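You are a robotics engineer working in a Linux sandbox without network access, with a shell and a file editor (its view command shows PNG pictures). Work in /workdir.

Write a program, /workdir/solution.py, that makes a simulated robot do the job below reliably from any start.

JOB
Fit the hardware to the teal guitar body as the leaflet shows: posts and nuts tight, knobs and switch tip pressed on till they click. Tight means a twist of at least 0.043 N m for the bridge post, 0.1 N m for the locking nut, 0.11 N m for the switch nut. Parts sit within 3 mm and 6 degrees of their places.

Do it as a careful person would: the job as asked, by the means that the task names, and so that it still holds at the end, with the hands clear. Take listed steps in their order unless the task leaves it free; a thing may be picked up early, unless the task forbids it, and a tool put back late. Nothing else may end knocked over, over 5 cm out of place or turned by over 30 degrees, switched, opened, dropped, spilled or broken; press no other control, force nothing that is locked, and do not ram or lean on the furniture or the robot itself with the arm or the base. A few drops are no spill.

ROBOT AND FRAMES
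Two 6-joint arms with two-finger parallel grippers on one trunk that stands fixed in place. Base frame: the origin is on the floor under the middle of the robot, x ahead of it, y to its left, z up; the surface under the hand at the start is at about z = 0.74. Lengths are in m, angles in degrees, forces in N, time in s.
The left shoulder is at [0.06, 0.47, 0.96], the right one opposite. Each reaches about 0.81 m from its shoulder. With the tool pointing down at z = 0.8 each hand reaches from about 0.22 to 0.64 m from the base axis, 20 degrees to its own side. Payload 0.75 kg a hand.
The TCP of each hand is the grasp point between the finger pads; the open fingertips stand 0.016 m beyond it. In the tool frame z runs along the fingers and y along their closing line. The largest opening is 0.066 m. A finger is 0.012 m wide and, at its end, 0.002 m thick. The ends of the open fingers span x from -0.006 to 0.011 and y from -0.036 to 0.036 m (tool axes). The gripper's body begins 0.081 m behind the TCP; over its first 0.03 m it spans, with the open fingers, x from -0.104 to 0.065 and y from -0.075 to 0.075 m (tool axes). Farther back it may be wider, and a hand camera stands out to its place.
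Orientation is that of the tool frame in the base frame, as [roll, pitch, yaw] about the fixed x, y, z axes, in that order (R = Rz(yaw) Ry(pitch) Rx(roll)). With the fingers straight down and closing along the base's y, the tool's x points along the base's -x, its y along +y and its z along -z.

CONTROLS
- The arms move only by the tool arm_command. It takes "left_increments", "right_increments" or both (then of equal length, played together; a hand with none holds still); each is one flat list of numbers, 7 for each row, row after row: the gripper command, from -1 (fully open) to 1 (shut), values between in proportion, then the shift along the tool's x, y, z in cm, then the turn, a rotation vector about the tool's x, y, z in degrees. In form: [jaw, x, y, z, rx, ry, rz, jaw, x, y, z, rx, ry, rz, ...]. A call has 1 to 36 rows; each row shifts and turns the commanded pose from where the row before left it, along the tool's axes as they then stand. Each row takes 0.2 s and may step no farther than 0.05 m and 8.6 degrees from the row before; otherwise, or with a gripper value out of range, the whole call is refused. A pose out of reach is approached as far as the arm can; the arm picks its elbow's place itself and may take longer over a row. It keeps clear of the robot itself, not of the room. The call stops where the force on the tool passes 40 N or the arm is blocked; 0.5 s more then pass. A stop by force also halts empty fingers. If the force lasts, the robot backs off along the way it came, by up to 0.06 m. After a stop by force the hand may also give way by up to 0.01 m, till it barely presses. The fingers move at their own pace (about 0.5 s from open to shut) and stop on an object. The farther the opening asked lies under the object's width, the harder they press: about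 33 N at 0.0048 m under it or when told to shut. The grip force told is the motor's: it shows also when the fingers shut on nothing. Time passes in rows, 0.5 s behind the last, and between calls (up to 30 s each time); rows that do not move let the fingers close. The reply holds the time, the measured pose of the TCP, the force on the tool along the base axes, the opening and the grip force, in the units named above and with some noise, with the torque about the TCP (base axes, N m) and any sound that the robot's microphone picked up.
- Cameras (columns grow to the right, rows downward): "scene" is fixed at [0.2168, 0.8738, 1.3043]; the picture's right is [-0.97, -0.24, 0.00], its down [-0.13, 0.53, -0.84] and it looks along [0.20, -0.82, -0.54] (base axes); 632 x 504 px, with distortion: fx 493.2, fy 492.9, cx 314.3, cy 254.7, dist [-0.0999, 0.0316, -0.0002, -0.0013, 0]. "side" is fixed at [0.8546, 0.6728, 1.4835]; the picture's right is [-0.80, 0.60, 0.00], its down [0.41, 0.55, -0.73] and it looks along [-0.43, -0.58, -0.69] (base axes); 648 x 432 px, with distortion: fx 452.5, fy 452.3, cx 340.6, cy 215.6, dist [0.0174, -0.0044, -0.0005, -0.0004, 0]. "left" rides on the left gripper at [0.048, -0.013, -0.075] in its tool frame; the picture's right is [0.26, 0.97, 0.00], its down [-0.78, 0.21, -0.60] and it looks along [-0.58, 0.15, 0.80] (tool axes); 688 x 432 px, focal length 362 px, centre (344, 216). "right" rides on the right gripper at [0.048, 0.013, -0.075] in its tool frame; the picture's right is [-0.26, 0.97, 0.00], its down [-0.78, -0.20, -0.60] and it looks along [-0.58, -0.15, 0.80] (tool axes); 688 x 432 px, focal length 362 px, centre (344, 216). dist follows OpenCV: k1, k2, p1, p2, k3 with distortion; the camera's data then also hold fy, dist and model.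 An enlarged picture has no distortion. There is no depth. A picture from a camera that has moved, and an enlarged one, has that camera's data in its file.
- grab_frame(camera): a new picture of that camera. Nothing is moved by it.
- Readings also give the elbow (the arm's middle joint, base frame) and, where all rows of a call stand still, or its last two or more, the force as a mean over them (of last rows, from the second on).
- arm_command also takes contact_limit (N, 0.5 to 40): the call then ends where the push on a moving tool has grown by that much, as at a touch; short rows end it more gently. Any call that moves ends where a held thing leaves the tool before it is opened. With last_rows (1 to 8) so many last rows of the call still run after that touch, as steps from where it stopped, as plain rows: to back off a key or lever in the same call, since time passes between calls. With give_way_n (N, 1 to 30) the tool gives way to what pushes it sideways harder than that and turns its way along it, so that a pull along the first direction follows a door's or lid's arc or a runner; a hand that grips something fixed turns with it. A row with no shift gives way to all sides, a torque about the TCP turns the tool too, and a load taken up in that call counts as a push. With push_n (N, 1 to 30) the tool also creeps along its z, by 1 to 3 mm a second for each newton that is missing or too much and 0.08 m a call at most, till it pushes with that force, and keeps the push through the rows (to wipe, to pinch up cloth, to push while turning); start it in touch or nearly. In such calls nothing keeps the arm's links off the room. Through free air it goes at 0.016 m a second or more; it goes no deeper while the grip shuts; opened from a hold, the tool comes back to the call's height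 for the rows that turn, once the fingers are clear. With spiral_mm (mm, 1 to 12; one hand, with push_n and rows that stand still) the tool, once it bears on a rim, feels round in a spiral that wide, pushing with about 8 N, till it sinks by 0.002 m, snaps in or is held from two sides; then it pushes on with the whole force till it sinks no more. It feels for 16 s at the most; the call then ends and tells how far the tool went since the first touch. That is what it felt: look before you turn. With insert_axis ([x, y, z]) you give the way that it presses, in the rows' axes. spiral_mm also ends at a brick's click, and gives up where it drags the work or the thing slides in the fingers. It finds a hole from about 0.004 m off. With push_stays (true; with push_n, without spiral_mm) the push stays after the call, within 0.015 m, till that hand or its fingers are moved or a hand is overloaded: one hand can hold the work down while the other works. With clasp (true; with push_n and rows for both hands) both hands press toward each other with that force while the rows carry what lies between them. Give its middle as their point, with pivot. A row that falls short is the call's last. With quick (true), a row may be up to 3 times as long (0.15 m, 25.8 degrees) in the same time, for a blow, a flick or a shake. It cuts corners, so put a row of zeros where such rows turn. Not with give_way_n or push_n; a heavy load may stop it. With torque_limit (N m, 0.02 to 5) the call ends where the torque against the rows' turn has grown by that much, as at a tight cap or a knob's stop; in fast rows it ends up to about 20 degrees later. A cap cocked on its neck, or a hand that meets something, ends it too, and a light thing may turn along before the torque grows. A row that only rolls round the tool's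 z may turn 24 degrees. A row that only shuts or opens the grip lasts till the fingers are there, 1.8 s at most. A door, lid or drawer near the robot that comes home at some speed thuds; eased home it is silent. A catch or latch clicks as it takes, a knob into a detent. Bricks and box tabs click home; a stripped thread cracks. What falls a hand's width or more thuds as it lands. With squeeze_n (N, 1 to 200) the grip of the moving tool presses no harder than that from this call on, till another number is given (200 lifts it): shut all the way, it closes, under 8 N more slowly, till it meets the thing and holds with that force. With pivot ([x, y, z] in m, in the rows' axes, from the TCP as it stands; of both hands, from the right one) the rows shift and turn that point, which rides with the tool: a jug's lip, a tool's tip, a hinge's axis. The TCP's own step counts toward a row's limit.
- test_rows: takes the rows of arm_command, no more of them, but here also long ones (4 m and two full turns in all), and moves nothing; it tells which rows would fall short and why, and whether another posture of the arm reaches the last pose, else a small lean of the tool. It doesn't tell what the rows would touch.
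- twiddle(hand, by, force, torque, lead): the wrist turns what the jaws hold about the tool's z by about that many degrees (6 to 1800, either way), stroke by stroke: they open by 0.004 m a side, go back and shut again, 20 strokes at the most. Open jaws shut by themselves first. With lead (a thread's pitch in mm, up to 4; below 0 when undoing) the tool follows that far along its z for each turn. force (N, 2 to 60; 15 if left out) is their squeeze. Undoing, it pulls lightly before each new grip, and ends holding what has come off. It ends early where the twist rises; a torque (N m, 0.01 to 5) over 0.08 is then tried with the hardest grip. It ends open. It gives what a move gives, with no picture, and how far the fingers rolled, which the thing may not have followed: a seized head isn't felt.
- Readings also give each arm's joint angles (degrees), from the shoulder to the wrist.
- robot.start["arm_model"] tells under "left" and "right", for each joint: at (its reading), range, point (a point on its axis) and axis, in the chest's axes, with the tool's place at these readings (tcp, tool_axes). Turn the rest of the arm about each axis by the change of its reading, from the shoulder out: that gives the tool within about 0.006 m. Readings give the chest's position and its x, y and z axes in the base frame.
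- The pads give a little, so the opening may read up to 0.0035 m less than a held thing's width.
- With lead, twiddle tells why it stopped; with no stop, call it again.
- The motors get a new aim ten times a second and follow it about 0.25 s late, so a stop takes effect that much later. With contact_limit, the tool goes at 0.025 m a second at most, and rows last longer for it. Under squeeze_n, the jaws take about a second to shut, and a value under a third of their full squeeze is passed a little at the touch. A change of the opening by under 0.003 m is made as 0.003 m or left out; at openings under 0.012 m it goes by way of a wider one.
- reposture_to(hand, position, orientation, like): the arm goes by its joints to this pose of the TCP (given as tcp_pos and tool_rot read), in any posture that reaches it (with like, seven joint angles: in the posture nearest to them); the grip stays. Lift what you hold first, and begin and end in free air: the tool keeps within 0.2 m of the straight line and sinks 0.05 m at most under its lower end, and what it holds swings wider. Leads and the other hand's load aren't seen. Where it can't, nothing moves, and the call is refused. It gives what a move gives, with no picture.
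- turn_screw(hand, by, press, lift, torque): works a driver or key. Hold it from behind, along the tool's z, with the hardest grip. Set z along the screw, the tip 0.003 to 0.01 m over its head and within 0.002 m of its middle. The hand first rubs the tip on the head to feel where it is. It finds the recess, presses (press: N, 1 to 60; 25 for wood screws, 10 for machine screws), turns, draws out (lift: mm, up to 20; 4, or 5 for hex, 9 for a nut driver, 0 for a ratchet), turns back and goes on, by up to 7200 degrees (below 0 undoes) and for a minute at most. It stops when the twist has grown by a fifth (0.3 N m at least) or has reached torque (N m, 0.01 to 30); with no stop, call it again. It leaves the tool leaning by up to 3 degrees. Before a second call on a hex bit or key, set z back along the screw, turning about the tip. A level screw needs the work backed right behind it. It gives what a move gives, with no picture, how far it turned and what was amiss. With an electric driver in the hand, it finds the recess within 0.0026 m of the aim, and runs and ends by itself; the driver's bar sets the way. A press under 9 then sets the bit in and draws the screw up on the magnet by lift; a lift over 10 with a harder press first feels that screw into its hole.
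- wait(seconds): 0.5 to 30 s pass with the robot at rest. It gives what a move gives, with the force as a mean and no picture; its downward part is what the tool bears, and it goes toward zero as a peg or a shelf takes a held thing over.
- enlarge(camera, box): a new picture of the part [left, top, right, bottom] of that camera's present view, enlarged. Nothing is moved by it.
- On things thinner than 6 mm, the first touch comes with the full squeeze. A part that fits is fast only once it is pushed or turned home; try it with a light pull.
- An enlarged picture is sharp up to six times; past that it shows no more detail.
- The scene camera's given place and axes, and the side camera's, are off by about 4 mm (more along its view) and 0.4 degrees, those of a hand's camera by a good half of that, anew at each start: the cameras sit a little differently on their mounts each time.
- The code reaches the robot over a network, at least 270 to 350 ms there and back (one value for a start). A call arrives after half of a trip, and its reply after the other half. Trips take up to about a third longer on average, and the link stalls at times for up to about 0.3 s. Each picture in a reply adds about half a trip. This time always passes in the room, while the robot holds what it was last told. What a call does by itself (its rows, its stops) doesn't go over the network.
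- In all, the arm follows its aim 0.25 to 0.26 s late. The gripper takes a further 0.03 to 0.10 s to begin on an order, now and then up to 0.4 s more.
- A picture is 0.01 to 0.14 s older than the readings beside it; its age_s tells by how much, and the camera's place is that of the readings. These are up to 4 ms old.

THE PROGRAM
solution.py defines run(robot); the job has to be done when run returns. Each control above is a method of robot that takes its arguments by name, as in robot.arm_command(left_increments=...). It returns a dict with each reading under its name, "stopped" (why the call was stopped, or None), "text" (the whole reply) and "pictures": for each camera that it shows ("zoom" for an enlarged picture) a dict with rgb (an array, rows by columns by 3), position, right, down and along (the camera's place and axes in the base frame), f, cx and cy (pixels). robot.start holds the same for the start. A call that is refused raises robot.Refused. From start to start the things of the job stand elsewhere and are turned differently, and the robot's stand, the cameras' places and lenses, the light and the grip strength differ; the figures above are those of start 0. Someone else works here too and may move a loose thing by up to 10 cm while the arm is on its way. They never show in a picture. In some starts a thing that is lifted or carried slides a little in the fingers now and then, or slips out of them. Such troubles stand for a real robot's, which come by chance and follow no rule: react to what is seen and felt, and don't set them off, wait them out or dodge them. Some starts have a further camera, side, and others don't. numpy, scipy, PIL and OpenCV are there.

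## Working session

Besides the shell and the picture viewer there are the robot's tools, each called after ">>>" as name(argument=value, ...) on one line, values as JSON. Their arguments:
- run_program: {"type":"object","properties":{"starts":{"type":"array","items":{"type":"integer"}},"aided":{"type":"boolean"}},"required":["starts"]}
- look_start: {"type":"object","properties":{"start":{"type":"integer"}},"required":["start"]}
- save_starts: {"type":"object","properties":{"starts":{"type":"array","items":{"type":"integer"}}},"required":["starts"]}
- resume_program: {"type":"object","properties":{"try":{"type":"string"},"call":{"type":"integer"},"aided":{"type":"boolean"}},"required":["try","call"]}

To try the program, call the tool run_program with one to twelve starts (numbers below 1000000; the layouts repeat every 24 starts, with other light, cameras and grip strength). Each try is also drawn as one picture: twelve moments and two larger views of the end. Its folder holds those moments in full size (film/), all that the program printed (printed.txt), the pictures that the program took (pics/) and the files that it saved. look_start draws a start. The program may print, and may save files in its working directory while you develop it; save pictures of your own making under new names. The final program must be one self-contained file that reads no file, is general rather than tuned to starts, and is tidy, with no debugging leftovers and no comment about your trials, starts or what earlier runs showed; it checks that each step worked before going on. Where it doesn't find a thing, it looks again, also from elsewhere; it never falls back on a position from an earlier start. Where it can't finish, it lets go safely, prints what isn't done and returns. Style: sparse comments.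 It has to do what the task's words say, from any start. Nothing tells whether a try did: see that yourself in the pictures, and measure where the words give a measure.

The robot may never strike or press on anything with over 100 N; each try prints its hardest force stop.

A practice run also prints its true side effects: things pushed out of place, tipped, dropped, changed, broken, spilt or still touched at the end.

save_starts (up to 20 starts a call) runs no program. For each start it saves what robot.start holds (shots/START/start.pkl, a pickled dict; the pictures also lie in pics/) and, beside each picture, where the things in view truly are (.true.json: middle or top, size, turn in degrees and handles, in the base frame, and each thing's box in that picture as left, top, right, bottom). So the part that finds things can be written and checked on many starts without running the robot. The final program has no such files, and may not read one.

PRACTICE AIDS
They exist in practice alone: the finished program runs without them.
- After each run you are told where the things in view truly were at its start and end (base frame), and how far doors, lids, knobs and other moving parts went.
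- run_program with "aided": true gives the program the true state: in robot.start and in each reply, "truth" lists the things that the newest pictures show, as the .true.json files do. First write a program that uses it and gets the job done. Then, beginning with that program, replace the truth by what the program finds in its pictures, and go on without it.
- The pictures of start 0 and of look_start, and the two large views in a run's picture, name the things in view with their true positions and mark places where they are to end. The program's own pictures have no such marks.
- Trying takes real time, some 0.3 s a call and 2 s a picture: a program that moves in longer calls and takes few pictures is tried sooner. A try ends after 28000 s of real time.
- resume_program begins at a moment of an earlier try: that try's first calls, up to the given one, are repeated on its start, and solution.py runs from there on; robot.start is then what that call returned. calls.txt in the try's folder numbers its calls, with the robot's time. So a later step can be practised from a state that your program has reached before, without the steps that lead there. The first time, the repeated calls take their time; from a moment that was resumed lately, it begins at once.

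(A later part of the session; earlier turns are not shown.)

```bash
cd /workdir && cat src/p2_vision.py src/p3_models.py
```

```text
# ---------------------------------------------------------------- edge models

class Turned:
    """A solid of revolution, from its outline of (radius, height) in mm, walked with the inside on the left."""

    def __init__(self, outline, faint=()):
        self.outline = np.array(outline, float) * MM
        self.faint, self.cache = faint, {}
        self.radius, self.height = self.outline.max(0)
        self.solid = np.zeros((600, 250), np.uint8)
        cv2.fillPoly(self.solid, [np.round(self.outline * 1e4 + [10, 100]).astype(np.int32)], 1)
        self.solid[:, :11] = self.solid[:, 11:12]
        self.solid = cv2.erode(self.solid, np.ones((3, 3), np.uint8))
        r, z = resample(self.outline, 0.7 * MM)[0].T
        self.cloud = np.vstack([circle(0, 0, z, r, 8 + int(9000 * r)) for r, z in zip(r, z)])
        self.corners = np.vstack([circle(0, 0, z, r, 12) for r, z in cv2.convexHull(np.float32(self.outline))[:, 0] if r > 0])

    def edges(self, eye, step):
        """Points and tangents of the creases and silhouettes that show from eye."""
        eye = eye - UP * self.height / 2
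        key = tilt, far, step = 4 * round(deg(np.arctan2(np.hypot(*eye[:2]), eye[2])) / 4), round(np.log2(norm(eye))), step
        if key not in self.cache:
            self.cache[key] = self.trace(about(1, rad(tilt)) @ UP * 2. ** far + UP * self.height / 2, step)
        return self.cache[key] @ about(2, -np.arctan2(eye[1], eye[0]))

    def trace(self, eye, step):
        points, tangents = [], []
        for i, ((r, z), (r1, z1)) in enumerate(zip(self.outline, np.roll(self.outline, -1, 0))):
            if r > 0 and i not in self.faint:
                a = np.linspace(0, 2 * np.pi, max(8, int(2 * np.pi * r / step)), endpoint=False)
                points.append(np.c_[r * np.cos(a), r * np.sin(a), np.full(len(a), z)])
                tangents.append(np.c_[-np.sin(a), np.cos(a), 0 * a])
            if z1 - z > 0.9 * MM and r > 0:
                c = (r + (r1 - r) / (z1 - z) * (eye[2] - z)) / max(norm(eye[:2]), 1e-6)
                n = max(1, int(np.hypot(r1 - r, z1 - z) / step))
                for side in (-1, 1) if abs(c) < 1 else ():
                    out = heading(bearing(eye) + side * deg(np.arccos(c)))
                    foot, along = out * r + UP * z, out * (r1 - r) + UP * (z1 - z)
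                    points.append(foot + along * (np.arange(n)[:, None] + 0.5) / n)
                    tangents.append(np.tile(unit(along), (n, 1)))
        edges = np.array([np.vstack(points), np.vstack(tangents)])
        return edges[:, ~self.hides(edges[0], eye)]

    def hides(self, points, eye):
        march = np.r_[0.2, 0.4, 0.7, np.arange(1, 36, 0.7)] * MM
        X = points[:, None] + unit(eye - points)[:, None] * march[:, None]
        r = np.clip(np.hypot(X[..., 0], X[..., 1]) * 1e4 + 10.5, 0, 249).astype(int)
        return self.solid[np.clip(X[..., 2] * 1e4 + 100.5, 0, 599).astype(int), r].any(1)


class Drawn:
    """Closed curves that show from above, in mm; walls are counter-clockwise curves that show where they face the eye."""

    def __init__(self, *curves, walls=()):
        self.curves, self.walls, self.cache = curves, walls, {}

    def edges(self, eye, step):
        if step not in self.cache:
            found = [(*resample(np.array(c) * MM, step), i >= len(self.curves)) for i, c in enumerate([*self.curves, *self.walls])]
            self.cache[step] = [np.concatenate(a) for a in zip(*[(p, t, np.full(len(p), wall)) for p, t, wall in found])]
        points, tangents, wall = self.cache[step]
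        seen = ~wall | (np.sum(np.cross(tangents, UP) * unit(eye - points), 1) > 0.1)
        return points[seen], tangents[seen]


class Flat(Drawn):
    """A flat part: its outline at the top, further tiers of its body, and other curves that show on it."""

    def __init__(self, outline, *marks, tiers=(), walls=()):
        super().__init__(outline, *tiers, *marks, walls=walls)
        tops = [np.array(c) * MM for c in (outline, *tiers)]
        self.radius, self.height = norm(tops[0][:, :2], axis=1).max(), tops[-1][0, 2]
        self.cloud = np.vstack([filled(c) for c in tops])
        rim = resample(tops[0], 6 * MM)[0]
        self.corners = np.vstack([rim, rim * (1, 1, 0), *tops[1:]])


class Group:
    """Shapes at their places, in mm."""

    def __init__(self, *members):
        self.members = [(shape, np.array(at, float) * MM) for shape, at in members]

    def edges(self, eye, step):
        found = []
        for shape, at in self.members:
            points, tangents = shape.edges(eye - at, step)
            edges = np.c_[points + at, tangents]
            for other, there in self.members:
                if isinstance(other, Turned) and there is not at and norm((there - at)[:2]) < 10 * MM:
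                    edges = edges[~other.hides(edges[:, :3] - there, eye - there)]
            found.append(edges)
        return np.split(np.vstack(found), 2, 1)


class Above:
    """What shows of a shape above a height in mm."""

    def __init__(self, shape, z):
        self.shape, self.z = shape, z * MM

    def edges(self, eye, step):
        edges = np.array(self.shape.edges(eye, step))
        return edges[:, edges[0, :, 2] > self.z]


def resample(curve, step):
    """Evenly spaced points and tangents of a closed curve."""
    closed = np.vstack([curve, curve[:1]])
    run = np.r_[0, np.cumsum(norm(np.diff(closed, axis=0), axis=1))]
    n = max(6, int(run[-1] / step))
    s = (np.arange(n) + 0.5) * run[-1] / n
    i = np.searchsorted(run, s) - 1
    along = unit(closed[i + 1] - closed[i])
    return closed[i] + along * (s - run[i])[:, None], along


def filled(curve, step=0.7 * MM):
    """Points that cover the inside of a level curve."""
    low = curve.min(0)
    cells = np.round((curve - low)[:, 1::-1] / step).astype(np.int32)
    inside = np.argwhere(cv2.fillPoly(np.zeros(cells.max(0)[::-1] + 1, np.uint8), [cells], 1))
    return low + np.c_[inside, 0 * inside[:, 0]] * step


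def level(points, z):
    return np.c_[np.array(points, float)[:, :2], np.full(len(points), z)]


def circle(x, y, z, r, n=32):
    a = np.linspace(0, 2 * np.pi, n, endpoint=False)
    return np.c_[x + r * np.cos(a), y + r * np.sin(a), 0 * a + z]


def oblong(x, y, z, length, width, corner):
    a = rad(np.arange(4)[:, None] * 90 + np.linspace(0, 90, 9)).ravel()
    sx, sy = np.repeat([1, -1, -1, 1], 9), np.repeat([1, 1, -1, -1], 9)
    points = np.c_[x + sx * (length / 2 - corner) + corner * np.cos(a), y + sy * (width / 2 - corner) + corner * np.sin(a), 0 * a + z]
    return points[norm(points - np.roll(points, 1, 0), axis=1) > 1e-6]


# ---------------------------------------------------------------- fitting

def edge_strength(tensor, nx, ny):
    across = tensor[..., 0] * nx * nx + 2 * tensor[..., 1] * nx * ny + tensor[..., 2] * ny * ny
    along = tensor[..., 0] + tensor[..., 2] - across
    return np.maximum(np.sqrt(np.maximum(across, 0)) - 1.5 * np.sqrt(np.maximum(along, 0)), 0)


def saturate(strength):
    return strength ** 2 / (strength ** 2 + 5.)


def outline_in(picture, shape, pose, step):
    """The model's edge points in the room and in the picture, with their normals there."""
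    points, tangents = shape.edges(pose.inv @ picture.pose.p, step)
    X = pose @ points
    uv = picture.project(X)
    t = unit(picture.project(X + tangents @ pose.R.T * 1e-4) - uv)
    return X, uv, np.c_[t[:, 1], -t[:, 0]]


def probe(picture, shape, pose, slack, step, within=1.):
    """Seeks the nearest picture edge across each model edge; gives its distance and how well it matches."""
    small = picture.shrunk(slack / 1.6 / picture.grain(pose.p))
    X, uv, n = outline_in(small, shape, pose, step)
    seen = small.sees(X) & (norm(X - picture.pose.p, axis=1) < within)
    X, uv, n = X[seen], uv[seen], n[seen]
    if len(X) < 6:
        return None
    grain = (X - small.pose.p) @ small.pose.axis / small.f
    spread = max(slack / np.median(grain), 0.7)
    offsets = np.linspace(-3, 3, 19) * spread
    taps = (uv[:, None] + n[:, None] * offsets[:, None]).astype(np.float32)
    s = edge_strength(cv2.remap(small.tensor, taps, None, cv2.INTER_LINEAR), n[:, :1], n[:, 1:])
    a, b, c = s[:, :-2], s[:, 1:-1], s[:, 2:]
    d = offsets[1:-1] + spread / 3 * np.clip(0.5 * (a - c) / np.minimum(a - 2 * b + c, -1e-6), -0.5, 0.5)
    match = saturate(b) * ((b >= a) & (b >= c)) * np.exp(-0.5 * (d / spread) ** 2)
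    i = np.arange(len(X)), match.argmax(1)
    across = n @ small.pose.R[:, :2].T
    rays = X - small.pose.p
    slope = across - small.pose.axis * (np.sum(across * rays, 1) / (rays @ small.pose.axis))[:, None]
    return X, slope, d[i] * grain, match[i], seen.mean()


def freedom(*ways):
    """Rows of (shift, turn) that a fit may use, each scaled to one standard deviation."""
    return np.array([np.r_[way * size, 0, 0, 0] if kind == 'shift' else np.r_[0, 0, 0, way * rad(size)]
                     for kind, way, size in ((k, np.array(w, float), s) for k, w, s in ways)])


def level_freedom(shift=0.01, height=0., yaw=0.):
    return freedom(('shift', (1, 0, 0), shift), ('shift', (0, 1, 0), shift), ('shift', UP, height), ('turn', UP, yaw))


def fit(pictures, shape, pose, ways, slacks=(0.8, 0.5, 0.3, 0.2, 0.15), step=0.6 * MM, pivot=None):
    """Refines a pose against the pictures; gives it with the share of its edges that match and that show."""
    start, x = pose, np.zeros(len(ways))
    pivot = start.p if pivot is None else pivot
    for slack in [*slacks, slacks[-1]]:
        found = [f for f in (probe(p, shape, pose, slack * MM, step) for p in pictures) if f]
        if not found:
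            return start, 0., 0.
        X, slope, d, match = (np.concatenate([f[k] for f in found]) for k in range(4))
        A = np.c_[slope, np.cross(X - pivot - (x @ ways)[:3], slope)] @ ways.T
        dx = np.zeros(len(ways))
        for _ in range(3):
            w = match / (1 + ((d - A @ dx) / (0.6 * slack * MM)) ** 2) / (2 * slack * MM) ** 2
            dx = np.linalg.solve(A.T * w @ A + np.eye(len(ways)), A.T @ (w * d) - x)
        x += dx
        move = x @ ways
        pose = start.turned(turn(move[3:]), pivot) + move[:3]
    return pose, float(match.mean()), float(np.mean([f[4] for f in found]))


def responses(small):
    """For twelve directions, how much more of an edge each pixel shows than its surroundings."""
    if 'responses' not in small.levels:
        maps = np.float32([saturate(edge_strength(small.tensor, np.cos(a), np.sin(a))) for a in np.arange(12) * np.pi / 12])
        maps = np.where(small.free() > 0, maps - cv2.blur(maps.mean(0), (7, 7)), np.float32(0.12))
        small.levels['responses'] = np.pad(maps, ((0, 0), (100, 100), (100, 100)), constant_values=0.05)
    return small.levels['responses']


def scores(small, uv, normals, r):
    """The summed response under these edge pixels, for each shift of up to r pixels."""
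    windows = np.lib.stride_tricks.sliding_window_view(responses(small), (2 * r + 1,) * 2, (1, 2))
    u, v = np.clip(np.round(uv).astype(int) + 100 - r, 0, np.array(windows.shape[2:0:-1]) - 1).T
    return windows[np.round(np.arctan2(normals[:, 1], normals[:, 0]) * 12 / np.pi).astype(int) % 12, v, u].sum(0)


def slide(picture, shape, pose, reach, grain=0.45 * MM, step=1. * MM):
    """Slides the model's picture about by up to reach; gives the best score and the pose on the same level."""
    small = picture.shrunk(grain / picture.grain(pose.p))
    X, uv, n = outline_in(small, shape, pose, step)
    r = int(min(reach / small.grain(pose.p), 48)) + 1
    _, best, _, at = cv2.minMaxLoc(scores(small, uv, n, r))
    middle = X.mean(0)
    moved = small.on_level(small.project(middle) + at - r, middle[2])
    return best / len(X), pose + (moved - middle)


# ---------------------------------------------------------------- shapes

PAD = np.array([3.3, 0, 16.4]) * MM


def blade(depth):
    """Corners of a finger's section at a depth from its end, in mm, for the finger on the tool's +y side."""
    return [(x, y, 16.4 - depth) for x in (-1.8 - 0.355 * depth, 8.3 + 0.19 * depth) for y in (0.09 * depth, 1.5 + 0.47 * depth)]


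def both_fingers(points, opening):
    return [np.array(points) * MM * (1, side, 1) + (0, side * opening / 2, 0) for side in (-1, 1)]


def finger_hulls(opening):
    knuckle = [(x, y, z) for x, z in ((16, -28), (25, -40), (29, -46), (29, -56), (-24, -50), (0, -62)) for y in (4.5, 28)]
    return both_fingers(blade(-0.4) + blade(66), opening - 0.5 * MM) + both_fingers(knuckle, opening)


def box(x, y, z, step):
    axes = [np.linspace(a, b, 2 + int((b - a) / step)) for a, b in (x, y, z)]
    points = np.array(list(itertools.product(*axes)))
    return points[((points == points.min(0)) | (points == points.max(0))).any(1)]


FINGERTIP = np.vstack([resample(np.array(blade(d))[[0, 1, 3, 2]], 2.8)[0] for d in (0, 2, 5, 8, 12, 16, 21, 26)] + [blade(0)])
FINGER = np.vstack([blade(d) for d in range(0, 67, 11)] + [box((-24, 29), (5, 28), (-56, -46), 14), [(25, 16, -40)]])
HAND = MM * np.vstack([box((-25, 25), (-76, 76), (-105, -79), 16), box((-104, -25), (-25, 25), (-140, -97), 16),
                       box((-22, 22), (-34, 34), (-24, 1), 15) @ about(1, rad(-37)).T + (48, 0, -75),
                       box((-30, 30), (-35, 35), (-230, -130), 30)])

POST = Turned([(0, 0), (1.8, 0), (2.7, 1.3), (2.7, 8), (7.9, 8), (7.9, 12), (2, 12), (2, 20.4), (1, 22), (0, 22)], (2, 7))
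SPACER = Turned([(4.2, 0), (7, 0), (7, 7.6), (6.6, 8), (4.2, 8), (3.5, 7.3), (3.5, 0.7)])
NUT = Turned([(4.2, 0), (7.9, 0), (7.9, 8.8), (7, 10.8), (0, 12), (0, 8), (3.3, 8), (3.3, 0.8)])
KNOB = Turned([(4.2, 0), (12.4, 0), (12.4, 10.4), (11.5, 13.1), (7.6, 14), (0, 14), (0, 9), (3.3, 9), (3.3, 0.8)])
TIP = Turned([(2.9, 0), (4.4, 0), (4.4, 8.5), (4.75, 12.7), (3.4, 15.5), (0, 16.3), (0, 8), (2.1, 8), (2.1, 0.8)], (3,))
WASHER = Turned([(6.5, 0), (17, 0), (17, 1.5), (16.7, 1.8), (6.8, 1.8), (6.4, 1.4)])
SWITCH_NUT = Turned([(7, 0), (9.4, 0), (9.4, 5.7), (9.1, 6), (7, 6), (6.3, 5.3), (6.3, 0.7)])
TAILPIECE = Flat(oblong(0, 0, 11, 100.6, 18, 9), circle(-41, 0, 11, 3.7), circle(41, 0, 11, 3.7), oblong(0, 0, 11, 59.4, 16.2, 3),
                 tiers=[oblong(0, 0, 15, 54.4, 11.1, 1.5)])
BRIDGE = Flat(oblong(0, 0, 9, 86.6, 13.7, 6.85), circle(-37, 0, 9, 2.6), circle(37, 0, 9, 2.6), oblong(0, 0, 9, 62.6, 8.8, 0.01),
              *[oblong(10.4 * i - 26, 2.1 - 2.1 * (i % 3), 12, 8.6, 2.8, 0.3) for i in range(6)])
PICKUP = Flat(oblong(0, 0, 25.2, 70, 38, 3), *[circle(10.2 * i - 25.5, y, 26, 2.3) for i in range(6) for y in (-9, 9)],
              tiers=[oblong(0, 0, 26, 68.4, 36.4, 2.5)])
RING = Flat(oblong(0, 0, 8, 89, 46, 3), oblong(0, 0, 8, 72, 40.2, 3.5), oblong(0, 0, 7.3, 70.7, 38.9, 3.2),
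            walls=[oblong(0, 0, 0, 89, 46, 3), oblong(0, 0, 0, 70.7, 38.9, 3.2)[::-1]])
GUARD_OUTLINE = 1.008 * np.array([
    (63.6, -4.9), (63.1, 2.3), (61.9, 9.7), (60.6, 14.5), (58.9, 17.9), (56.1, 19), (52.5, 19.7), (44, 20.6), (24.4, 21.5),
    (4.3, 21.9), (-17.6, 21.9), (-31.3, 21.6), (-44, 20.9), (-53.3, 19.8), (-56.9, 18.9), (-58.9, 17.8), (-60.2, 13.4),
    (-59.7, 7.9), (-58.3, 3.7), (-56.1, -0.3), (-53.7, -3.4), (-49.1, -7.8), (-44.4, -11.1), (-36.7, -14.3), (-30.3, -16),
    (-18.6, -18.1), (-2, -20.2), (22.5, -22.6), (38.9, -24.2), (46.1, -24.3), (53.4, -23), (57.2, -21.2), (61, -17.4),
    (62.7, -13.7), (63.5, -9.4)])
GUARD = Flat(level(GUARD_OUTLINE, 3), circle(-46, 4.3, 3, 2.5), circle(46, -4.3, 3, 2.5), walls=[level(GUARD_OUTLINE, 0)])

BUSHING = Turned([(3.25, 0), (5.75, 0), (5.75, 2.5), (5.3, 3), (4.3, 3), (3.25, 1.8)], (0,))
STUD = Turned([(0, 0), (2.9, 0), (2.9, 23.8), (2, 25), (0, 25)])
SHAFT = Turned([(0, 2.5), (3, 2.5), (3, 11.3), (2, 13), (0, 13)], (2,))
HEXAGON = Flat(circle(0, 0, 2.5, 6.25, 6))
POT = Group((SHAFT, (0, 0, 0)), (HEXAGON, (0, 0, 0)))
GUARD_PIN = Turned([(0, 0), (5, 0), (5, 8), (2, 8), (2, 13.5), (1.05, 15.2), (0, 15.2)], (4,))
SWITCH = Turned([(0, 0), (6, 0), (6, 4.4), (5, 5.5), (5, 7), (1.8, 7), (1.8, 19.8), (1, 21), (0, 21)], (5, 6))
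CAVITY = Drawn(oblong(0, 0, 0, 71, 39.2, 3.1))
SOCKET = Turned([(3.5, 0), (6, 0), (6, 9.8), (5.8, 10), (4.2, 10), (3.5, 9.3)])

# The body's own frame lies on its top between the bushings, with y toward its tail.
BODY_OUTLINE = level([
    (-113, 153), (-128, 140), (-144, 116), (-150, 97), (-153, 80), (-153, 50), (-146, 21), (-134, -7), (-114, -36), (-105, -57),
    (-103, -78), (-106, -104), (-118, -146), (-121, -166), (-121, -183), (-116, -195), (-108, -204), (-101, -206), (-91, -206),
    (-71, -194), (-54, -195), (-42, -204), (-35, -220), (-30, -243), (26, -243), (57, -253), (77, -253), (94, -248), (103, -241),
    (112, -230), (117, -217), (118, -202), (113, -176), (93, -126), (91, -115), (92, -98), (97, -77), (102, -67), (133, -21),
    (147, 11), (151, 29), (152, 60), (149, 77), (140, 98), (131, 112), (116, 125), (97, 136), (72, 144), (-8, 159), (-45, 165),
    (-72, 165), (-97, 160)], 0) + (1.2, -0.6, 0)
BODY_DEPTH = 49 * MM
BUSHINGS = [(37, 0, 0), (-37, 0, 0)]
STUDS = [(41, 44, 0), (-41, 44, 0)]
POTS = [(-74, 126, 0), (-110, 88, 0), (-118, 37, 0), (-98, -11, 0)]
GUARD_PINS = [(-70, -62, 0), (-78, -154, 0)]
CAVITIES = [(0, -46, 0), (0, -144, 0)]
SWITCHES = [(76, -209, 0)]
HOLLOWS = [*[oblong(x, y, -11, 71, 39, 3) for x, y, z in CAVITIES], oblong(0, -211, -16, 58, 72, 3)]
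FIXTURES = [(shape, at) for shape, places in ((BUSHING, BUSHINGS), (STUD, STUDS), (POT, POTS), (GUARD_PIN, GUARD_PINS),
                                              (CAVITY, CAVITIES), (SWITCH, SWITCHES)) for at in places]
BODY = Group((Drawn(BODY_OUTLINE), (0, 0, 0)), *[(CAVITY, at) for at in CAVITIES], *[(BUSHING, at) for at in BUSHINGS],
             *[(HEXAGON, at) for at in POTS])

# The mat's own frame lies on its top under the washer's stand.
MAT_OUTLINE = oblong(0, 56, 0, 290, 170, 0.1)
MAT_DEPTH = 10 * MM
SOCKETS = [(-58, 0, 0), (-116, 0, 0)]
MAT = Drawn(MAT_OUTLINE, circle(0, 0, 9.8, 17), circle(58, 0, 14, 9.3), *[circle(x, y, 10, 6) for x, y, z in SOCKETS])
MAT_SOLIDS = [*[(SOCKET, at) for at in SOCKETS], (Flat(circle(0, 0, 8, 11), tiers=[circle(0, 0, 10, 5)]), (0, 0, 0)),
              (Flat(circle(0, 0, 8, 9), tiers=[circle(0, 0, 12, 5)]), (58, 0, 0)), (Flat(circle(0, 0, 8, 2)), (116, 0, 0)),
              *[(Flat(circle(0, 0, 7, 3)), (x, y, 0)) for x in (0, 58) for y in (56, 112)]]
MAT_MARKS = [*[(SOCKET, at) for at in SOCKETS], (WASHER, (0, 0, 8)), (SWITCH_NUT, (58, 0, 8))]
CRADLE_PEG = Flat(circle(0, 0, -16, 7))
BODY_SOLIDS = [*[(shape, at) for shape, at in FIXTURES if isinstance(shape, Turned)], *[(s, at) for s in (SHAFT, HEXAGON) for at in POTS],
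               *[(CRADLE_PEG, at) for at in ((0, 162, 0), (-110, 162, 0), (91, 146, 0), (-131, -22, 0), (70, -256, 0))]]
```

```bash
cd /workdir && cat src/p4_calibrate.py src/p5_world.py src/p6_motion.py
```

```text
# ---------------------------------------------------------------- calibration

def fingertip_in_camera(arm, pictures):
    """Where the middle of the fingertips lies in the camera's frame, from their outline in many pictures."""
    stack = np.array([cv2.GaussianBlur(p.rgb, (0, 0), 0.7).max(2) for p in pictures])
    high = np.percentile(stack, 80, axis=0).astype(np.float32)
    outline = Picture(np.dstack([np.clip(high, 0, 255)] * 3), pictures[0].f, pictures[0].c, arm.lens)
    level = cv2.threshold(high.astype(np.uint8), 0, 255, cv2.THRESH_OTSU)[0]
    dark = Picture(np.dstack([(high > level) * 100.] * 3), outline.f, outline.c, arm.lens)
    tip, root = blade(0), blade(30)
    edges = [both_fingers(pair, pictures[0].opening) for pair in ([tip[3], root[3]], [tip[0], root[0]], [tip[0], tip[2]])]
    shape = Drawn(*(np.vstack([edge, edge[1] + 1e-6]) / MM for pair in edges for edge in pair))
    ways = freedom(*[('shift', way, 0.004) for way in np.eye(3)], *[('turn', way, 0.3) for way in np.eye(3)])
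    pose = fit([dark], shape, Pose(), ways, (4, 3, 2, 1.5, 1, 0.6), pivot=PAD)[0]
    pose, match, _ = fit([outline], shape, pose, ways, (0.5, 0.3, 0.2), pivot=PAD)
    return arm.lens.inv @ (pose @ PAD), match


def keypoints(picture):
    mask = cv2.erode(picture.free(), np.ones((15, 15), np.uint8))
    sift = cv2.SIFT_create(1000, contrastThreshold=0.015, enable_precise_upscale=True)
    keys, looks = sift.detectAndCompute(cv2.cvtColor(picture.rgb, cv2.COLOR_RGB2GRAY), mask)
    if len(keys) < 20:
        return None
    uv = np.array([k.pt for k in keys])
    return picture.on_level(uv, 0.77), uv, np.sqrt(looks / looks.sum(1, keepdims=True))


def feature_sightings(pictures):
    """Pairs of pictures with the pixels that show the same feature."""
    found = {i: f for i, f in enumerate(map(keypoints, pictures)) if f}
    for i, j in itertools.combinations(found, 2):
        (at, uv, looks), (at2, uv2, looks2) = found[i], found[j]
        alike = looks @ looks2.T * (cdist(at, at2) < 0.1)
        best, gaps = alike.argmax(1), np.sqrt(np.maximum(1 - np.partition(alike, -2, 1)[:, -2:], 0))
        a = np.flatnonzero((gaps[:, 1] < 0.75 * gaps[:, 0]) & (gaps[:, 1] < 0.33) & (alike.argmax(0)[best] == np.arange(len(best))))
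        if len(a) >= 12:
            f, c = pictures[i].f, pictures[i].c
            sound = cv2.findEssentialMat((uv[a] - c) / f, (uv2[best[a]] - c) / f, np.eye(3), cv2.RANSAC, 0.999, 0.8 / f)[1]
            if sound is not None and sound.sum() >= 10:
                yield from (((i, j), (uv[k], uv2[best[k]])) for k in a[sound.ravel() > 0][:40])


LEEWAY = np.r_[rad([0.5, 0.7, 0.7, 2.5, 2.5, 2.5]), [3 * MM] * 3, rad([0.3] * 3)]


def settings(arms):
    return np.concatenate([np.r_[arm.offset, arm.mount] / LEEWAY for arm in arms])


def eyes(arms, pictures, x):
    """Gives the arms the settings x; returns the cameras' poses for these pictures."""
    poses = Pose(np.zeros((len(pictures), 3)), np.zeros((len(pictures), 3, 3)))
    for arm, values in zip(arms, x.reshape(-1, 12) * LEEWAY):
        arm.offset, arm.mount = values[:6], values[6:]
        own = np.array([p.arm is arm for p in pictures])
        found = arm.tool(np.array([p.q for p in pictures])[own]) @ arm.eye()
        poses.p[own], poses.R[own] = found.p, found.R
    return poses


def calibrate_roughly(arms, pictures):
    """Fits joint offsets and camera mounts so that the rays to each feature meet; returns how well they are known."""
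    tips = [fingertip_in_camera(arm, [p for p in pictures if p.arm is arm]) for arm in arms]
    source, uv = (np.array(a).swapaxes(0, 1) for a in zip(*feature_sightings(pictures)))
    rays = unit(np.dstack([(uv - pictures[0].c) / pictures[0].f, np.ones(source.shape)]))

    def misses(x):
        poses = eyes(arms, pictures, x)
        (a, b), (d, e) = poses.p[source], apply(poses.R[source], rays)
        gap = np.sum(np.cross(unit(b - a), d) * e, 1) / norm(np.cross(unit(b - a), d), axis=1)
        fingers = [(arm.eye().inv @ PAD - tip) / (0.15 * MM) * (match > 0.5) for arm, (tip, match) in zip(arms, tips)]
        return gap * pictures[0].f, np.r_[x, np.ravel(fingers)]

    def residual(x):
        gap, prior = misses(x)
        return np.r_[gap * trust / 3, prior]

    x = settings(arms)
    for leeway in (30, 15, 8, 4, 2, 1.5, 1, 1):
        trust = 1 / (1 + (misses(x)[0] / leeway) ** 2) ** 0.75
        r = residual(x)
        J = np.array([residual(x + 1e-3 * way) - r for way in np.eye(len(x))]).T / 1e-3
        x = x - np.linalg.lstsq(J, r, rcond=None)[0]
    eyes(arms, pictures, x)
    for picture in pictures:
        picture.arm.place_picture(picture)
    return x, J.T @ J


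def calibrate_on(arms, pictures, things, height, prior, slacks):
    """Refines the calibration together with the level poses of known things, by their edges; returns those poses.

    The things keep their heights relative to the first, which stands at about height."""
    x0, knowledge = prior
    x, poses, n = settings(arms), [pose for shape, pose in things], len(x0)
    for slack in slacks:
        moved = [eyes(arms, pictures, x + 1e-4 * way) for way in np.eye(n)]
        here = eyes(arms, pictures, x)
        sway = np.stack([np.c_[m.p - here.p, rotvec(m.R @ flip(here.R))] for m in moved], -1) / 1e-4
        blocks = []
        for picture, J in zip(pictures, sway):
            picture.arm.place_picture(picture)
            for k, ((shape, _), pose) in enumerate(zip(things, poses)):
                fine = slack * picture.grain(picture.pose.p + picture.pose.axis * 0.25) ** 0.5 / MM ** 0.5
                found = probe(picture, shape, pose, fine * MM, 1.5 * MM, 0.4)
                if found:
                    X, slope, d, match, _ = found
                    A = np.zeros((len(d), n + 1 + 3 * len(things)))
                    A[:, :n], A[:, n] = -np.c_[slope, np.cross(X - picture.pose.p, slope)] @ J, slope[:, 2] * 0.01
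                    A[:, n + 1 + 3 * k:n + 4 + 3 * k] = np.c_[slope[:, :2] * 0.01, np.cross(X - pose.p, slope)[:, 2] * 0.05]
                    blocks.append((A / (fine * MM), d / (fine * MM), match / (4 + len(d) / 10)))
        A, d, match = map(np.concatenate, zip(*blocks))
        H, dx = np.eye(A.shape[1]), np.zeros(A.shape[1])
        H[:n, :n], H[n, n] = knowledge, 400
        for _ in range(5):
            w = match / (1 + ((d - A @ dx) / 0.6) ** 2)
            dx = np.linalg.solve(A.T * w @ A + H, A.T @ (w * d) - H[:, :n + 1] @ np.r_[x - x0, (poses[0].p[2] - height) / 0.01])
        x = x + dx[:n]
        poses = [pose.turned(about(2, 0.05 * yaw), pose.p) + 0.01 * np.array([u, v, dx[n]])
                 for pose, (u, v, yaw) in zip(poses, dx[n + 1:].reshape(-1, 3))]
    eyes(arms, pictures, x)
    for picture in pictures:
        picture.arm.place_picture(picture)
    return poses


def sighting(picture, shape, at, pose):
    """The ray to a fixture that stands at a known place of a thing, with the point of the thing that it meets."""
    place = pose @ Pose(np.array(at) * MM)
    found, match, shown = fit([picture], shape, slide(picture, shape, place, 0.012)[1], level_freedom(0.005, 0.002))
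    if match > 0.5 and shown > 0.6:
        middle = outline_in(picture, shape, found, MM)[0].mean(0)
        return unit(picture.pose.inv @ middle), found.inv @ middle + np.array(at) * MM


def calibrate_finely(arms, pictures, sightings, poses, prior):
    """Refines the calibration and the level poses of things from sightings of (thing, ray, point); returns poses and miss."""
    x0, knowledge = prior
    things, rays, points = map(np.array, zip(*sightings))
    root = np.linalg.cholesky(0.04 * knowledge + np.eye(24)).T

    def placed(x):
        return [pose.turned(about(2, 0.03 * y[3]), pose.p) + y[:3] * (0.01, 0.01, 0.001) for pose, y in zip(poses, x[24:].reshape(-1, 4))]

    def misses(x):
        X = np.array([pose @ points for pose in placed(x)])[things, np.arange(len(things))]
        return np.cross(eyes(arms, pictures, x[:24]).inv @ X, rays) / (0.3 * MM)

    def residual(x):
        return np.r_[(misses(x) * trust).ravel(), root @ (x[:24] - x0), x[24:]]

    x = np.r_[settings(arms), np.zeros(4 * len(poses))]
    for leeway in (20, 8, 4, 2, 2):
        trust = 1 / (1 + (norm(misses(x), axis=1, keepdims=True) / leeway) ** 2) ** 0.75
        r = residual(x)
        J = np.array([residual(x + 1e-3 * way) - r for way in np.eye(len(x))]).T / 1e-3
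        x = x - np.linalg.lstsq(J, r, rcond=None)[0]
    return placed(x), np.median(norm(misses(x), axis=1)) * 0.3 * MM


# ---------------------------------------------------------------- plan views

class Chart:
    """A grid on a level over the bench; rows run along x and columns along y."""

    def __init__(self, z, cell, low=(0.1, -0.9), high=(0.9, 0.752)):
        self.z, self.cell, self.low = z, cell, np.array(low)
        self.shape = tuple(np.round((np.array(high) - low) / cell).astype(int))

    def point(self, index):
        xy = self.low + np.asarray(index) * self.cell
        return np.concatenate([xy, np.full_like(xy[..., :1], self.z)], -1)

    def index(self, X):
        cells = np.round((np.asarray(X)[..., :2] - self.low) / self.cell).astype(int)
        return np.clip(cells[..., 0], 0, self.shape[0] - 1), np.clip(cells[..., 1], 0, self.shape[1] - 1)

    def inside(self, curve, margin=0.):
        corners = [np.stack(self.index(curve)[::-1], 1).astype(np.int32)]
        mask = cv2.fillPoly(np.zeros(self.shape, np.uint8), corners, 1)
        return cv2.polylines(mask, corners, True, int(margin >= 0), 1 + int(2 * abs(margin) / self.cell)) > 0

    def warp(self, picture, image):
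        K = np.array([[picture.f, 0, picture.c[0]], [0, picture.f, picture.c[1]], [0, 0, 1]])
        frame = np.c_[(0, self.cell, 0), (self.cell, 0, 0), self.point((0, 0)) - picture.pose.p]
        return cv2.warpPerspective(image, K @ picture.pose.R.T @ frame, self.shape[::-1], flags=cv2.INTER_LINEAR | cv2.WARP_INVERSE_MAP)

    def steepness(self, picture):
        """For each cell the cosine of the angle that the picture sees it under, or 0."""
        x, y = (self.low[k] + np.arange(self.shape[k], dtype=np.float32) * self.cell - picture.pose.p[k] for k in (0, 1))
        x, y, z = x[:, None], y[None], self.z - picture.pose.p[2]
        ahead = x * picture.pose.axis[0] + y * picture.pose.axis[1] + z * picture.pose.axis[2] > 0
        return np.float32(max(-z, 0) / np.sqrt(x * x + y * y + z * z) * ahead * (self.warp(picture, picture.free() * 255) > 250))

    def gather(self, pictures):
        """Sums up the edges that the pictures show on this level."""
        total, weights = np.zeros((*self.shape, 3), np.float32), np.full(self.shape, 0.01, np.float32)
        for picture in pictures:
            weight = cv2.erode(self.steepness(picture), np.ones((5, 5))) ** 6
            if weight.max() > 0.01:
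                small = picture.shrunk(self.cell / 1.5 / MM)
                tensor = gradients(cv2.GaussianBlur(self.warp(small, small.rgb), (0, 0), 0.5))
                total += tensor * (weight / (tensor[..., 0] + tensor[..., 2] + 30))[..., None]
                weights += weight
        self.tensor = total / weights[..., None]
        return self

    def seek(self, shape, z, count, turns=1):
        """The best level poses for a shape with that many equal turns, from the gathered edges."""
        points, tangents = shape.edges(UP, 2.5 * self.cell)
        reach = int(norm(points, axis=1).max() / self.cell) + 2
        maps = [edge_strength(self.tensor, np.cos(a), np.sin(a)) for a in np.arange(12) * np.pi / 12]
        clutter = cv2.blur(np.mean(maps, 0).astype(np.float32), (9, 9))
        maps = [np.pad(np.float32(m - clutter), reach) for m in maps]
        best, yaws = np.zeros((2, *self.shape), np.float32)
        for yaw in np.arange(0, 2 * np.pi / turns, 1.6 / reach):
            total, R = np.zeros(self.shape, np.float32), about(2, yaw)
            kinds = np.round(-bearing(tangents @ R.T) / 15).astype(int) % 12
            for k, (i, j, _) in zip(kinds, np.round(points @ R.T / self.cell).astype(int) + reach):
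                total += maps[k][i:i + self.shape[0], j:j + self.shape[1]]
            yaws[total > best] = yaw
            best = np.maximum(best, total)
        return [Pose((*self.point(at)[:2], z), about(2, yaws[at])) for at in peaks(best, reach // 3)[:count]]


def peaks(score, radius, least=0.):
    found = np.argwhere((score >= cv2.dilate(score, disc(radius))) & (score > least))
    return sorted(map(tuple, found), key=lambda at: -score[at])


def disc(radius):
    return cv2.getStructuringElement(cv2.MORPH_ELLIPSE, (2 * int(radius) + 1,) * 2)


def best_views(pictures, X, count):
    shown = [p for p in pictures if p.sees(X)]
    return sorted(shown, key=lambda p: norm(p.pose.p - X) + norm((p.pose.p - X)[:2]))[:count]


# ---------------------------------------------------------------- the room

def tint(rgb):
    """Two hue coordinates and the brightness, all logarithmic."""
    logs = np.log(cv2.blur(rgb, (3, 3)) + np.float32(8))
    return cv2.transform(logs, np.array([[1, -1, 0], [0, 1, -1], [0.33, 0.33, 0.33]]))


def bare_masks(pictures, body, mat):
    """For each picture of one camera, the pixels that show the body, the mat or the main colour of a stretch of bench."""
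    chart, table = Chart(0, 4 * MM), body.p[2] - BODY_DEPTH
    x, y, _ = np.moveaxis(chart.point(np.dstack(np.indices(chart.shape))) - body.p, 2, 0)
    outline = body @ (BODY_OUTLINE * MM)
    on_body, on_mat = chart.inside(outline), chart.inside(mat @ (MAT_OUTLINE * MM), 0.008)
    stretches = [(chart.inside(outline, 0.06) & ~chart.inside(outline, 0.03), x < 1, 0.12),
                 ((abs(x) < 0.15) & (abs(y - 0.5) < 0.08), y > 0.37, 0.07), ((abs(x) < 0.2) & (y < -0.78), y < -0.65, 0.15)]
    pixels = np.dstack(np.indices(pictures[0].rgb.shape[:2])[::-1, ::2, ::2])
    views = [(tint(p.rgb)[::2, ::2], p.free()[::2, ::2] > 0, chart.index(p.on_level(pixels, table))) for p in pictures]
    usual = [np.median(np.vstack([c[free & sample[at]] for c, free, at in views] + [[(9, 9, 9)]]), 0) for sample, _, _ in stretches]
    for picture, (colour, free, at) in zip(pictures, views):
        bare = on_body[chart.index(picture.on_level(pixels, body.p[2]))] | on_mat[at]
        for (_, stretch, leeway), c in zip(stretches, usual):
            bare |= stretch[at] & (norm((colour - c)[..., :2], axis=2) < leeway) & (abs(colour[..., 2] - c[2] + 0.25) < 0.65)
        mask = cv2.morphologyEx(cv2.morphologyEx(np.uint8(free & bare) * 255, cv2.MORPH_OPEN, disc(2)), cv2.MORPH_CLOSE, disc(2))
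        yield cv2.resize(mask, picture.rgb.shape[1::-1])


def carve(pictures, body, mat):
    """Heights of whatever stands about: a place is clear from where the bench can be seen through it."""
    table = body.p[2] - BODY_DEPTH
    groups = [[p for p in pictures if p.arm is arm] for arm in dict.fromkeys(p.arm for p in pictures)]
    masks = [pair for group in groups for pair in zip(group, bare_masks(group, body, mat))]
    chart = Chart(0, 4 * MM)
    heights = np.full(chart.shape, 1.1, np.float32)
    for chart.z in table + np.array([220, 190, 160, 135, 115, 100, 85, 70, 55, 40, 28, 16, 0]) * MM:
        votes = sum((chart.warp(p, mask) > 200) * (chart.steepness(p) > 0.35) for p, mask in masks)
        heights[votes >= 2] = chart.z
    bare = cv2.morphologyEx(np.uint8(heights < table + MM), cv2.MORPH_OPEN, disc(4))
    rows = bare.argmax(0)[bare.any(0)]
    front = int(np.percentile(rows, 30))
    heights[:front + 3] = table
    return cv2.morphologyEx(heights, cv2.MORPH_OPEN, disc(2)), chart.point((front, 0))[0]


class World:
    """What stands on the bench, as maps of heights: floor holds what things can lie on, ground all that stays put."""

    def __init__(self, bot, body, mat, pictures):
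        self.bot, self.parts, self.chart = bot, [], Chart(0, MM)
        self.hull, self.front = carve(pictures, body, mat)
        self.build(body, mat)

    def support(self, X):
        return max(float(self.floor[self.chart.index(X)]), self.table)

    def clear_away(self, shape, pose):
        """Takes a thing that is known by its shape out of the unknown obstacles."""
        self.hull[Chart(0, 4 * MM).inside(footprint(shape, pose), 0.014)] = 0

    def stamp(self, heights, points):
        np.maximum.at(heights, self.chart.index(points), np.float32(points[:, 2]))

    def build(self, body, mat):
        self.body, self.mat, self.table = body, mat, body.p[2] - BODY_DEPTH
        chart, outline = self.chart, body @ (BODY_OUTLINE * MM)
        self.floor = np.full(chart.shape, self.table, np.float32)
        self.floor[:chart.index((self.front + 0.01, 0))[0]] -= 0.1
        self.floor[:, chart.index(mat @ (0, 0.145, 0))[1]:] -= 2 * MM
        self.floor[chart.inside(outline, 0.014)] = self.table + 7 * MM
        self.floor[chart.inside(mat @ (MAT_OUTLINE * MM))] = mat.p[2]
        self.floor[chart.inside(outline)] = body.p[2]
        for hollow in HOLLOWS:
            self.floor[chart.inside(body @ (hollow * MM))] = body.p[2] + hollow[0, 2] * MM
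        clutter = cv2.resize(self.hull, chart.shape[::-1], interpolation=cv2.INTER_NEAREST)
        clutter[chart.inside(outline, 0.015) | chart.inside(mat @ (MAT_OUTLINE * MM))] = 0
        self.ground = np.maximum(np.maximum(clutter, self.floor), np.float32(self.table))
        for pose, things in ((body, BODY_SOLIDS), (mat, MAT_SOLIDS)):
            for shape, at in things:
                self.stamp(self.ground, pose @ (shape.cloud + np.array(at) * MM))
        self.ground[:chart.index((0.19, 0))[0]] = self.table + 0.03
        for arm in self.bot.arms:
            self.ground[chart.inside(circle(*arm.shoulder, 0.11))] = arm.shoulder[2] + 0.04

    def obstacles(self, without=None):
        heights = self.ground.copy()
        for part in self.parts:
            if part is not without and part.pose is not None:
                self.stamp(heights, part.pose @ part.kind.shape.cloud)
        return Obstacles(self.chart, heights)


def footprint(shape, pose):
    return cv2.convexHull(np.float32(pose @ shape.corners)[:, :2].copy())[:, 0]


class Obstacles:
    def __init__(self, chart, heights):
        self.chart = chart
        self.close, self.near = cv2.dilate(heights, disc(1)), cv2.dilate(heights, disc(3))
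        self.wide = cv2.dilate(heights, np.ones((15, 15), np.uint8))
        self.far = cv2.dilate(heights, np.ones((45, 45), np.uint8))

    def gap(self, heights, poses, points):
        """For each pose, the least height of these points over a map."""
        X = np.float32(points) @ np.float32(flip(poses.R)) + np.float32(poses.p)[:, None]
        return (X[..., 2] - heights[self.chart.index(X)]).min(1)

    def hand_gap(self, poses, opening, load=()):
        """The least height of the whole hand and its load over things, with a wide berth."""
        points = np.vstack([HAND, *both_fingers(FINGER, opening), *load])
        return self.gap(self.far, poses, points)

    def hides(self, X, eye):
        along = X[..., None, :] + unit(eye - X)[..., None, :] * np.array([0.022, 0.035, 0.05, 0.07, 0.1])[:, None]
        return (along[..., 2] < self.near[self.chart.index(along)]).any(-1)


# ---------------------------------------------------------------- getting about

PARK = rad([5, -10, 95, 0, 85, 0])


def lifted(arm, q, height):
    return q - np.eye(6)[1] * height / norm((arm.tool(q).p - arm.shoulder)[:2])


def drawn_in(q):
    return np.r_[q[0], PARK[1:5], q[5]]


def travel(arm, goal, obstacles, opening=None):
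    """Goes to joint angles by the lowest way that keeps a wide berth, setting the jaws meanwhile."""
    for other in arm.bot.arms:
        if other is not arm and abs(other.q - PARK).max() > 0.1 and goal is not PARK:
            travel(other, PARK, obstacles)
    gaps = lambda qs: obstacles.hand_gap(arm.tool(qs), max(arm.opening, opening or 0), arm.load())
    first, last = gaps(np.array([arm.q, goal]))
    ways = [[lifted(arm, q, np.clip(h - gap, 0, 0.25)) for q, gap in ((arm.q, first), (goal, last))] for h in (0.03, 0.05, 0.08, 0.12, 0.16)]
    ways += [[a, drawn_in(a), drawn_in(b), b] for a, b in ([arm.q, goal], ways[1], ways[3])]
    best, best_gap = ways[-1], -1
    for way in [[]] + ways:
        points = [arm.q, *way, goal]
        qs = np.vstack([np.linspace(a, b, 2 + int(deg(abs(b - a).max()) / 2)) for a, b in zip(points, points[1:])])
        X = arm.tool(qs).p
        needed = np.minimum(0.025, np.minimum(first + 0.3 * norm(X - X[0], axis=1), last + 0.3 * norm(X - X[-1], axis=1)))
        gap = (gaps(qs) - needed + 2 * MM).min() - (arm.room(np.array(points)[1:]).min() < -8)
        if gap > best_gap:
            best, best_gap = way, gap
        if gap > 0:
            break
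    arm.bias = 0 * arm.bias
    stops = [q for q, before in zip([*best, goal], [arm.q, *best]) if q is goal or abs(q - before).max() > 0.01]
    reply = arm.move([opening] * bool(opening) + [q for q in stops for _ in range(2)])
    require(not reply['stopped'] and abs(arm.q - goal).max() < rad(5), 'the arm was stopped on its way')


def line(arm, pose, gain=0.7, step=8 * MM, **options):
    here = arm.tool()
    swing = rotvec(pose.R @ here.R.T)
    t = np.linspace(0, 1, 3 + int(max(norm(pose.p - here.p) / step, deg(norm(swing)) / 6)))[1:, None]
    qs = arm.solve(Pose(here.p + (pose.p - here.p) * t, turn(swing * t) @ here.R))
    require(not arm.move(np.clip(qs, arm.LOW - rad(4), arm.HIGH - rad(1)), gain, **options)['stopped'], 'the arm was stopped')


def in_view(arm, tools, X, margin):
    """Whether the hand camera shows the points X with a margin of so many pixels, from each of the tool's poses."""
    frame = Picture(np.zeros((432, 688, 3), np.uint8), 362, (344, 216), Pose())
    frame.fingers = arm.masks()
    cameras = (tools @ arm.eye()).inv
    room = cv2.distanceTransform(frame.free(), cv2.DIST_L2, 3)
    local = X @ flip(cameras.R) + cameras.p[:, None]
    u, v = np.moveaxis(np.clip(frame.project(local), 0, (687, 431)).astype(int), 2, 0)
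    return room[v, u] * local[..., 2] / 362 > margin


def viewpoints(arm, targets, distances, obstacles, rng):
    """Joint angles from which the hand camera looks at one of the targets, drawn at random."""
    n = 2500
    R = hand_axes(rng.uniform(-180, 180, n), rng.uniform(-35, 45, n), rng.uniform(-25, 25, n))
    spot = arm.eye() @ (unit(rng.uniform((-0.2, -0.4, 1), (0.2, 0, 1), (n, 3))) * rng.uniform(*distances, (n, 1)))
    poses = Pose(targets[rng.integers(len(targets), size=n)] - apply(R, spot), R)
    qs = arm.solve(poses)
    qs = qs[(arm.room(qs) > 8) & (abs(qs[:, 3]) < rad(75)) & (qs[:, 4] > rad(25))][:500]
    return qs[obstacles.hand_gap(arm.tool(qs), arm.opening) > 0.02]


def visit(arm, targets, half, views, distances, obstacles, most=99, stops=99):
    """Shows each target to the hand camera from several sides; at each stop yields those to be looked at."""
    targets = np.array(targets)
    qs = viewpoints(arm, targets, distances, obstacles, np.random.default_rng(arm.bot.calls))
    eye = (arm.tool(qs) @ arm.eye()).p[:, None]
    rays, far = unit(eye - targets), norm(eye - targets, axis=2)
    worth = in_view(arm, arm.tool(qs), targets, 0.7 * np.array(half)) & ~obstacles.hides(targets, eye)
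    worth = worth * np.clip(5 * (rays[..., 2] - 0.6), 0, 1) * np.clip(8 - 5 * far / distances[1], 0, 1)
    count, plan = np.zeros(len(targets)), []
    while len(qs) and len(plan) < stops:
        gain = worth * (count < views) * (worth > 0.4)
        variety = np.min([np.minimum(deg(abs(qs - qs[i])[:, 3:].max(1)) / 90, 1) for i, _ in plan] + [np.ones(len(qs))], 0)
        i = (np.sort(gain)[:, -most:].sum(1) * (0.3 + variety)).argmax()
        chosen = [k for k in np.argsort(count - gain[i]) if gain[i, k]][:most]
        if not chosen:
            break
        plan.append((i, chosen))
        count[chosen] += 1
        worth[:, chosen] *= np.minimum(angle_between(rays[:, chosen], rays[i, chosen]) / 40, 1)
    while plan:
        i, chosen = plan.pop(np.argmin([abs(qs[i] - arm.q).max() for i, _ in plan]))
        travel(arm, qs[i], obstacles)
        yield chosen


def close_ups(world, targets, half):
    """Enlarged pictures of each target from three sides, taken by the nearer arm."""
    pictures = [[] for _ in targets]
    for arm in world.bot.arms:
        own = [k for k, X in enumerate(targets) if world.bot.nearer(X) is arm]
        for chosen in visit(arm, [targets[k] for k in own], half, 3, (0.16, 0.24), world.obstacles()) if own else ():
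            for k in chosen:
                pictures[own[k]].append(arm.look(targets[own[k]], half))
    return pictures


def sweep(arm):
    """Wide pictures of the bench on the arm's side, with the wrist turned many ways."""
    pictures = []
    for i, y in enumerate(np.arange(0.02, 0.7 if arm.side == 'right' else 0.6, 0.16)):
        for x in (0.29, 0.41, 0.53, 0.67)[::(-1) ** i]:
            target, n = np.array([x, -arm.sign * y, 0.75]), len(pictures)
            twist, roll = ((-45, 12), (0, -15), (45, 0), (20, 18), (-20, -10))[n % 5]
            R = hand_axes(bearing(target - arm.shoulder), np.arange(-20, 50, 5), roll) @ about(2, rad(twist))
            poses = Pose(target - R @ (arm.eye() @ (unit([0, -0.3, 1]) * (0.26 + 0.04 * ((n + 1) % 3)))), R)
            qs = arm.solve(poses)
            for q in qs[(arm.room(qs) > 11) & (poses.p[:, 2] > 0.88)][:1]:
                arm.move([q], rest=2)
                pictures.append(arm.look())
    arm.move([PARK])
    return pictures
```

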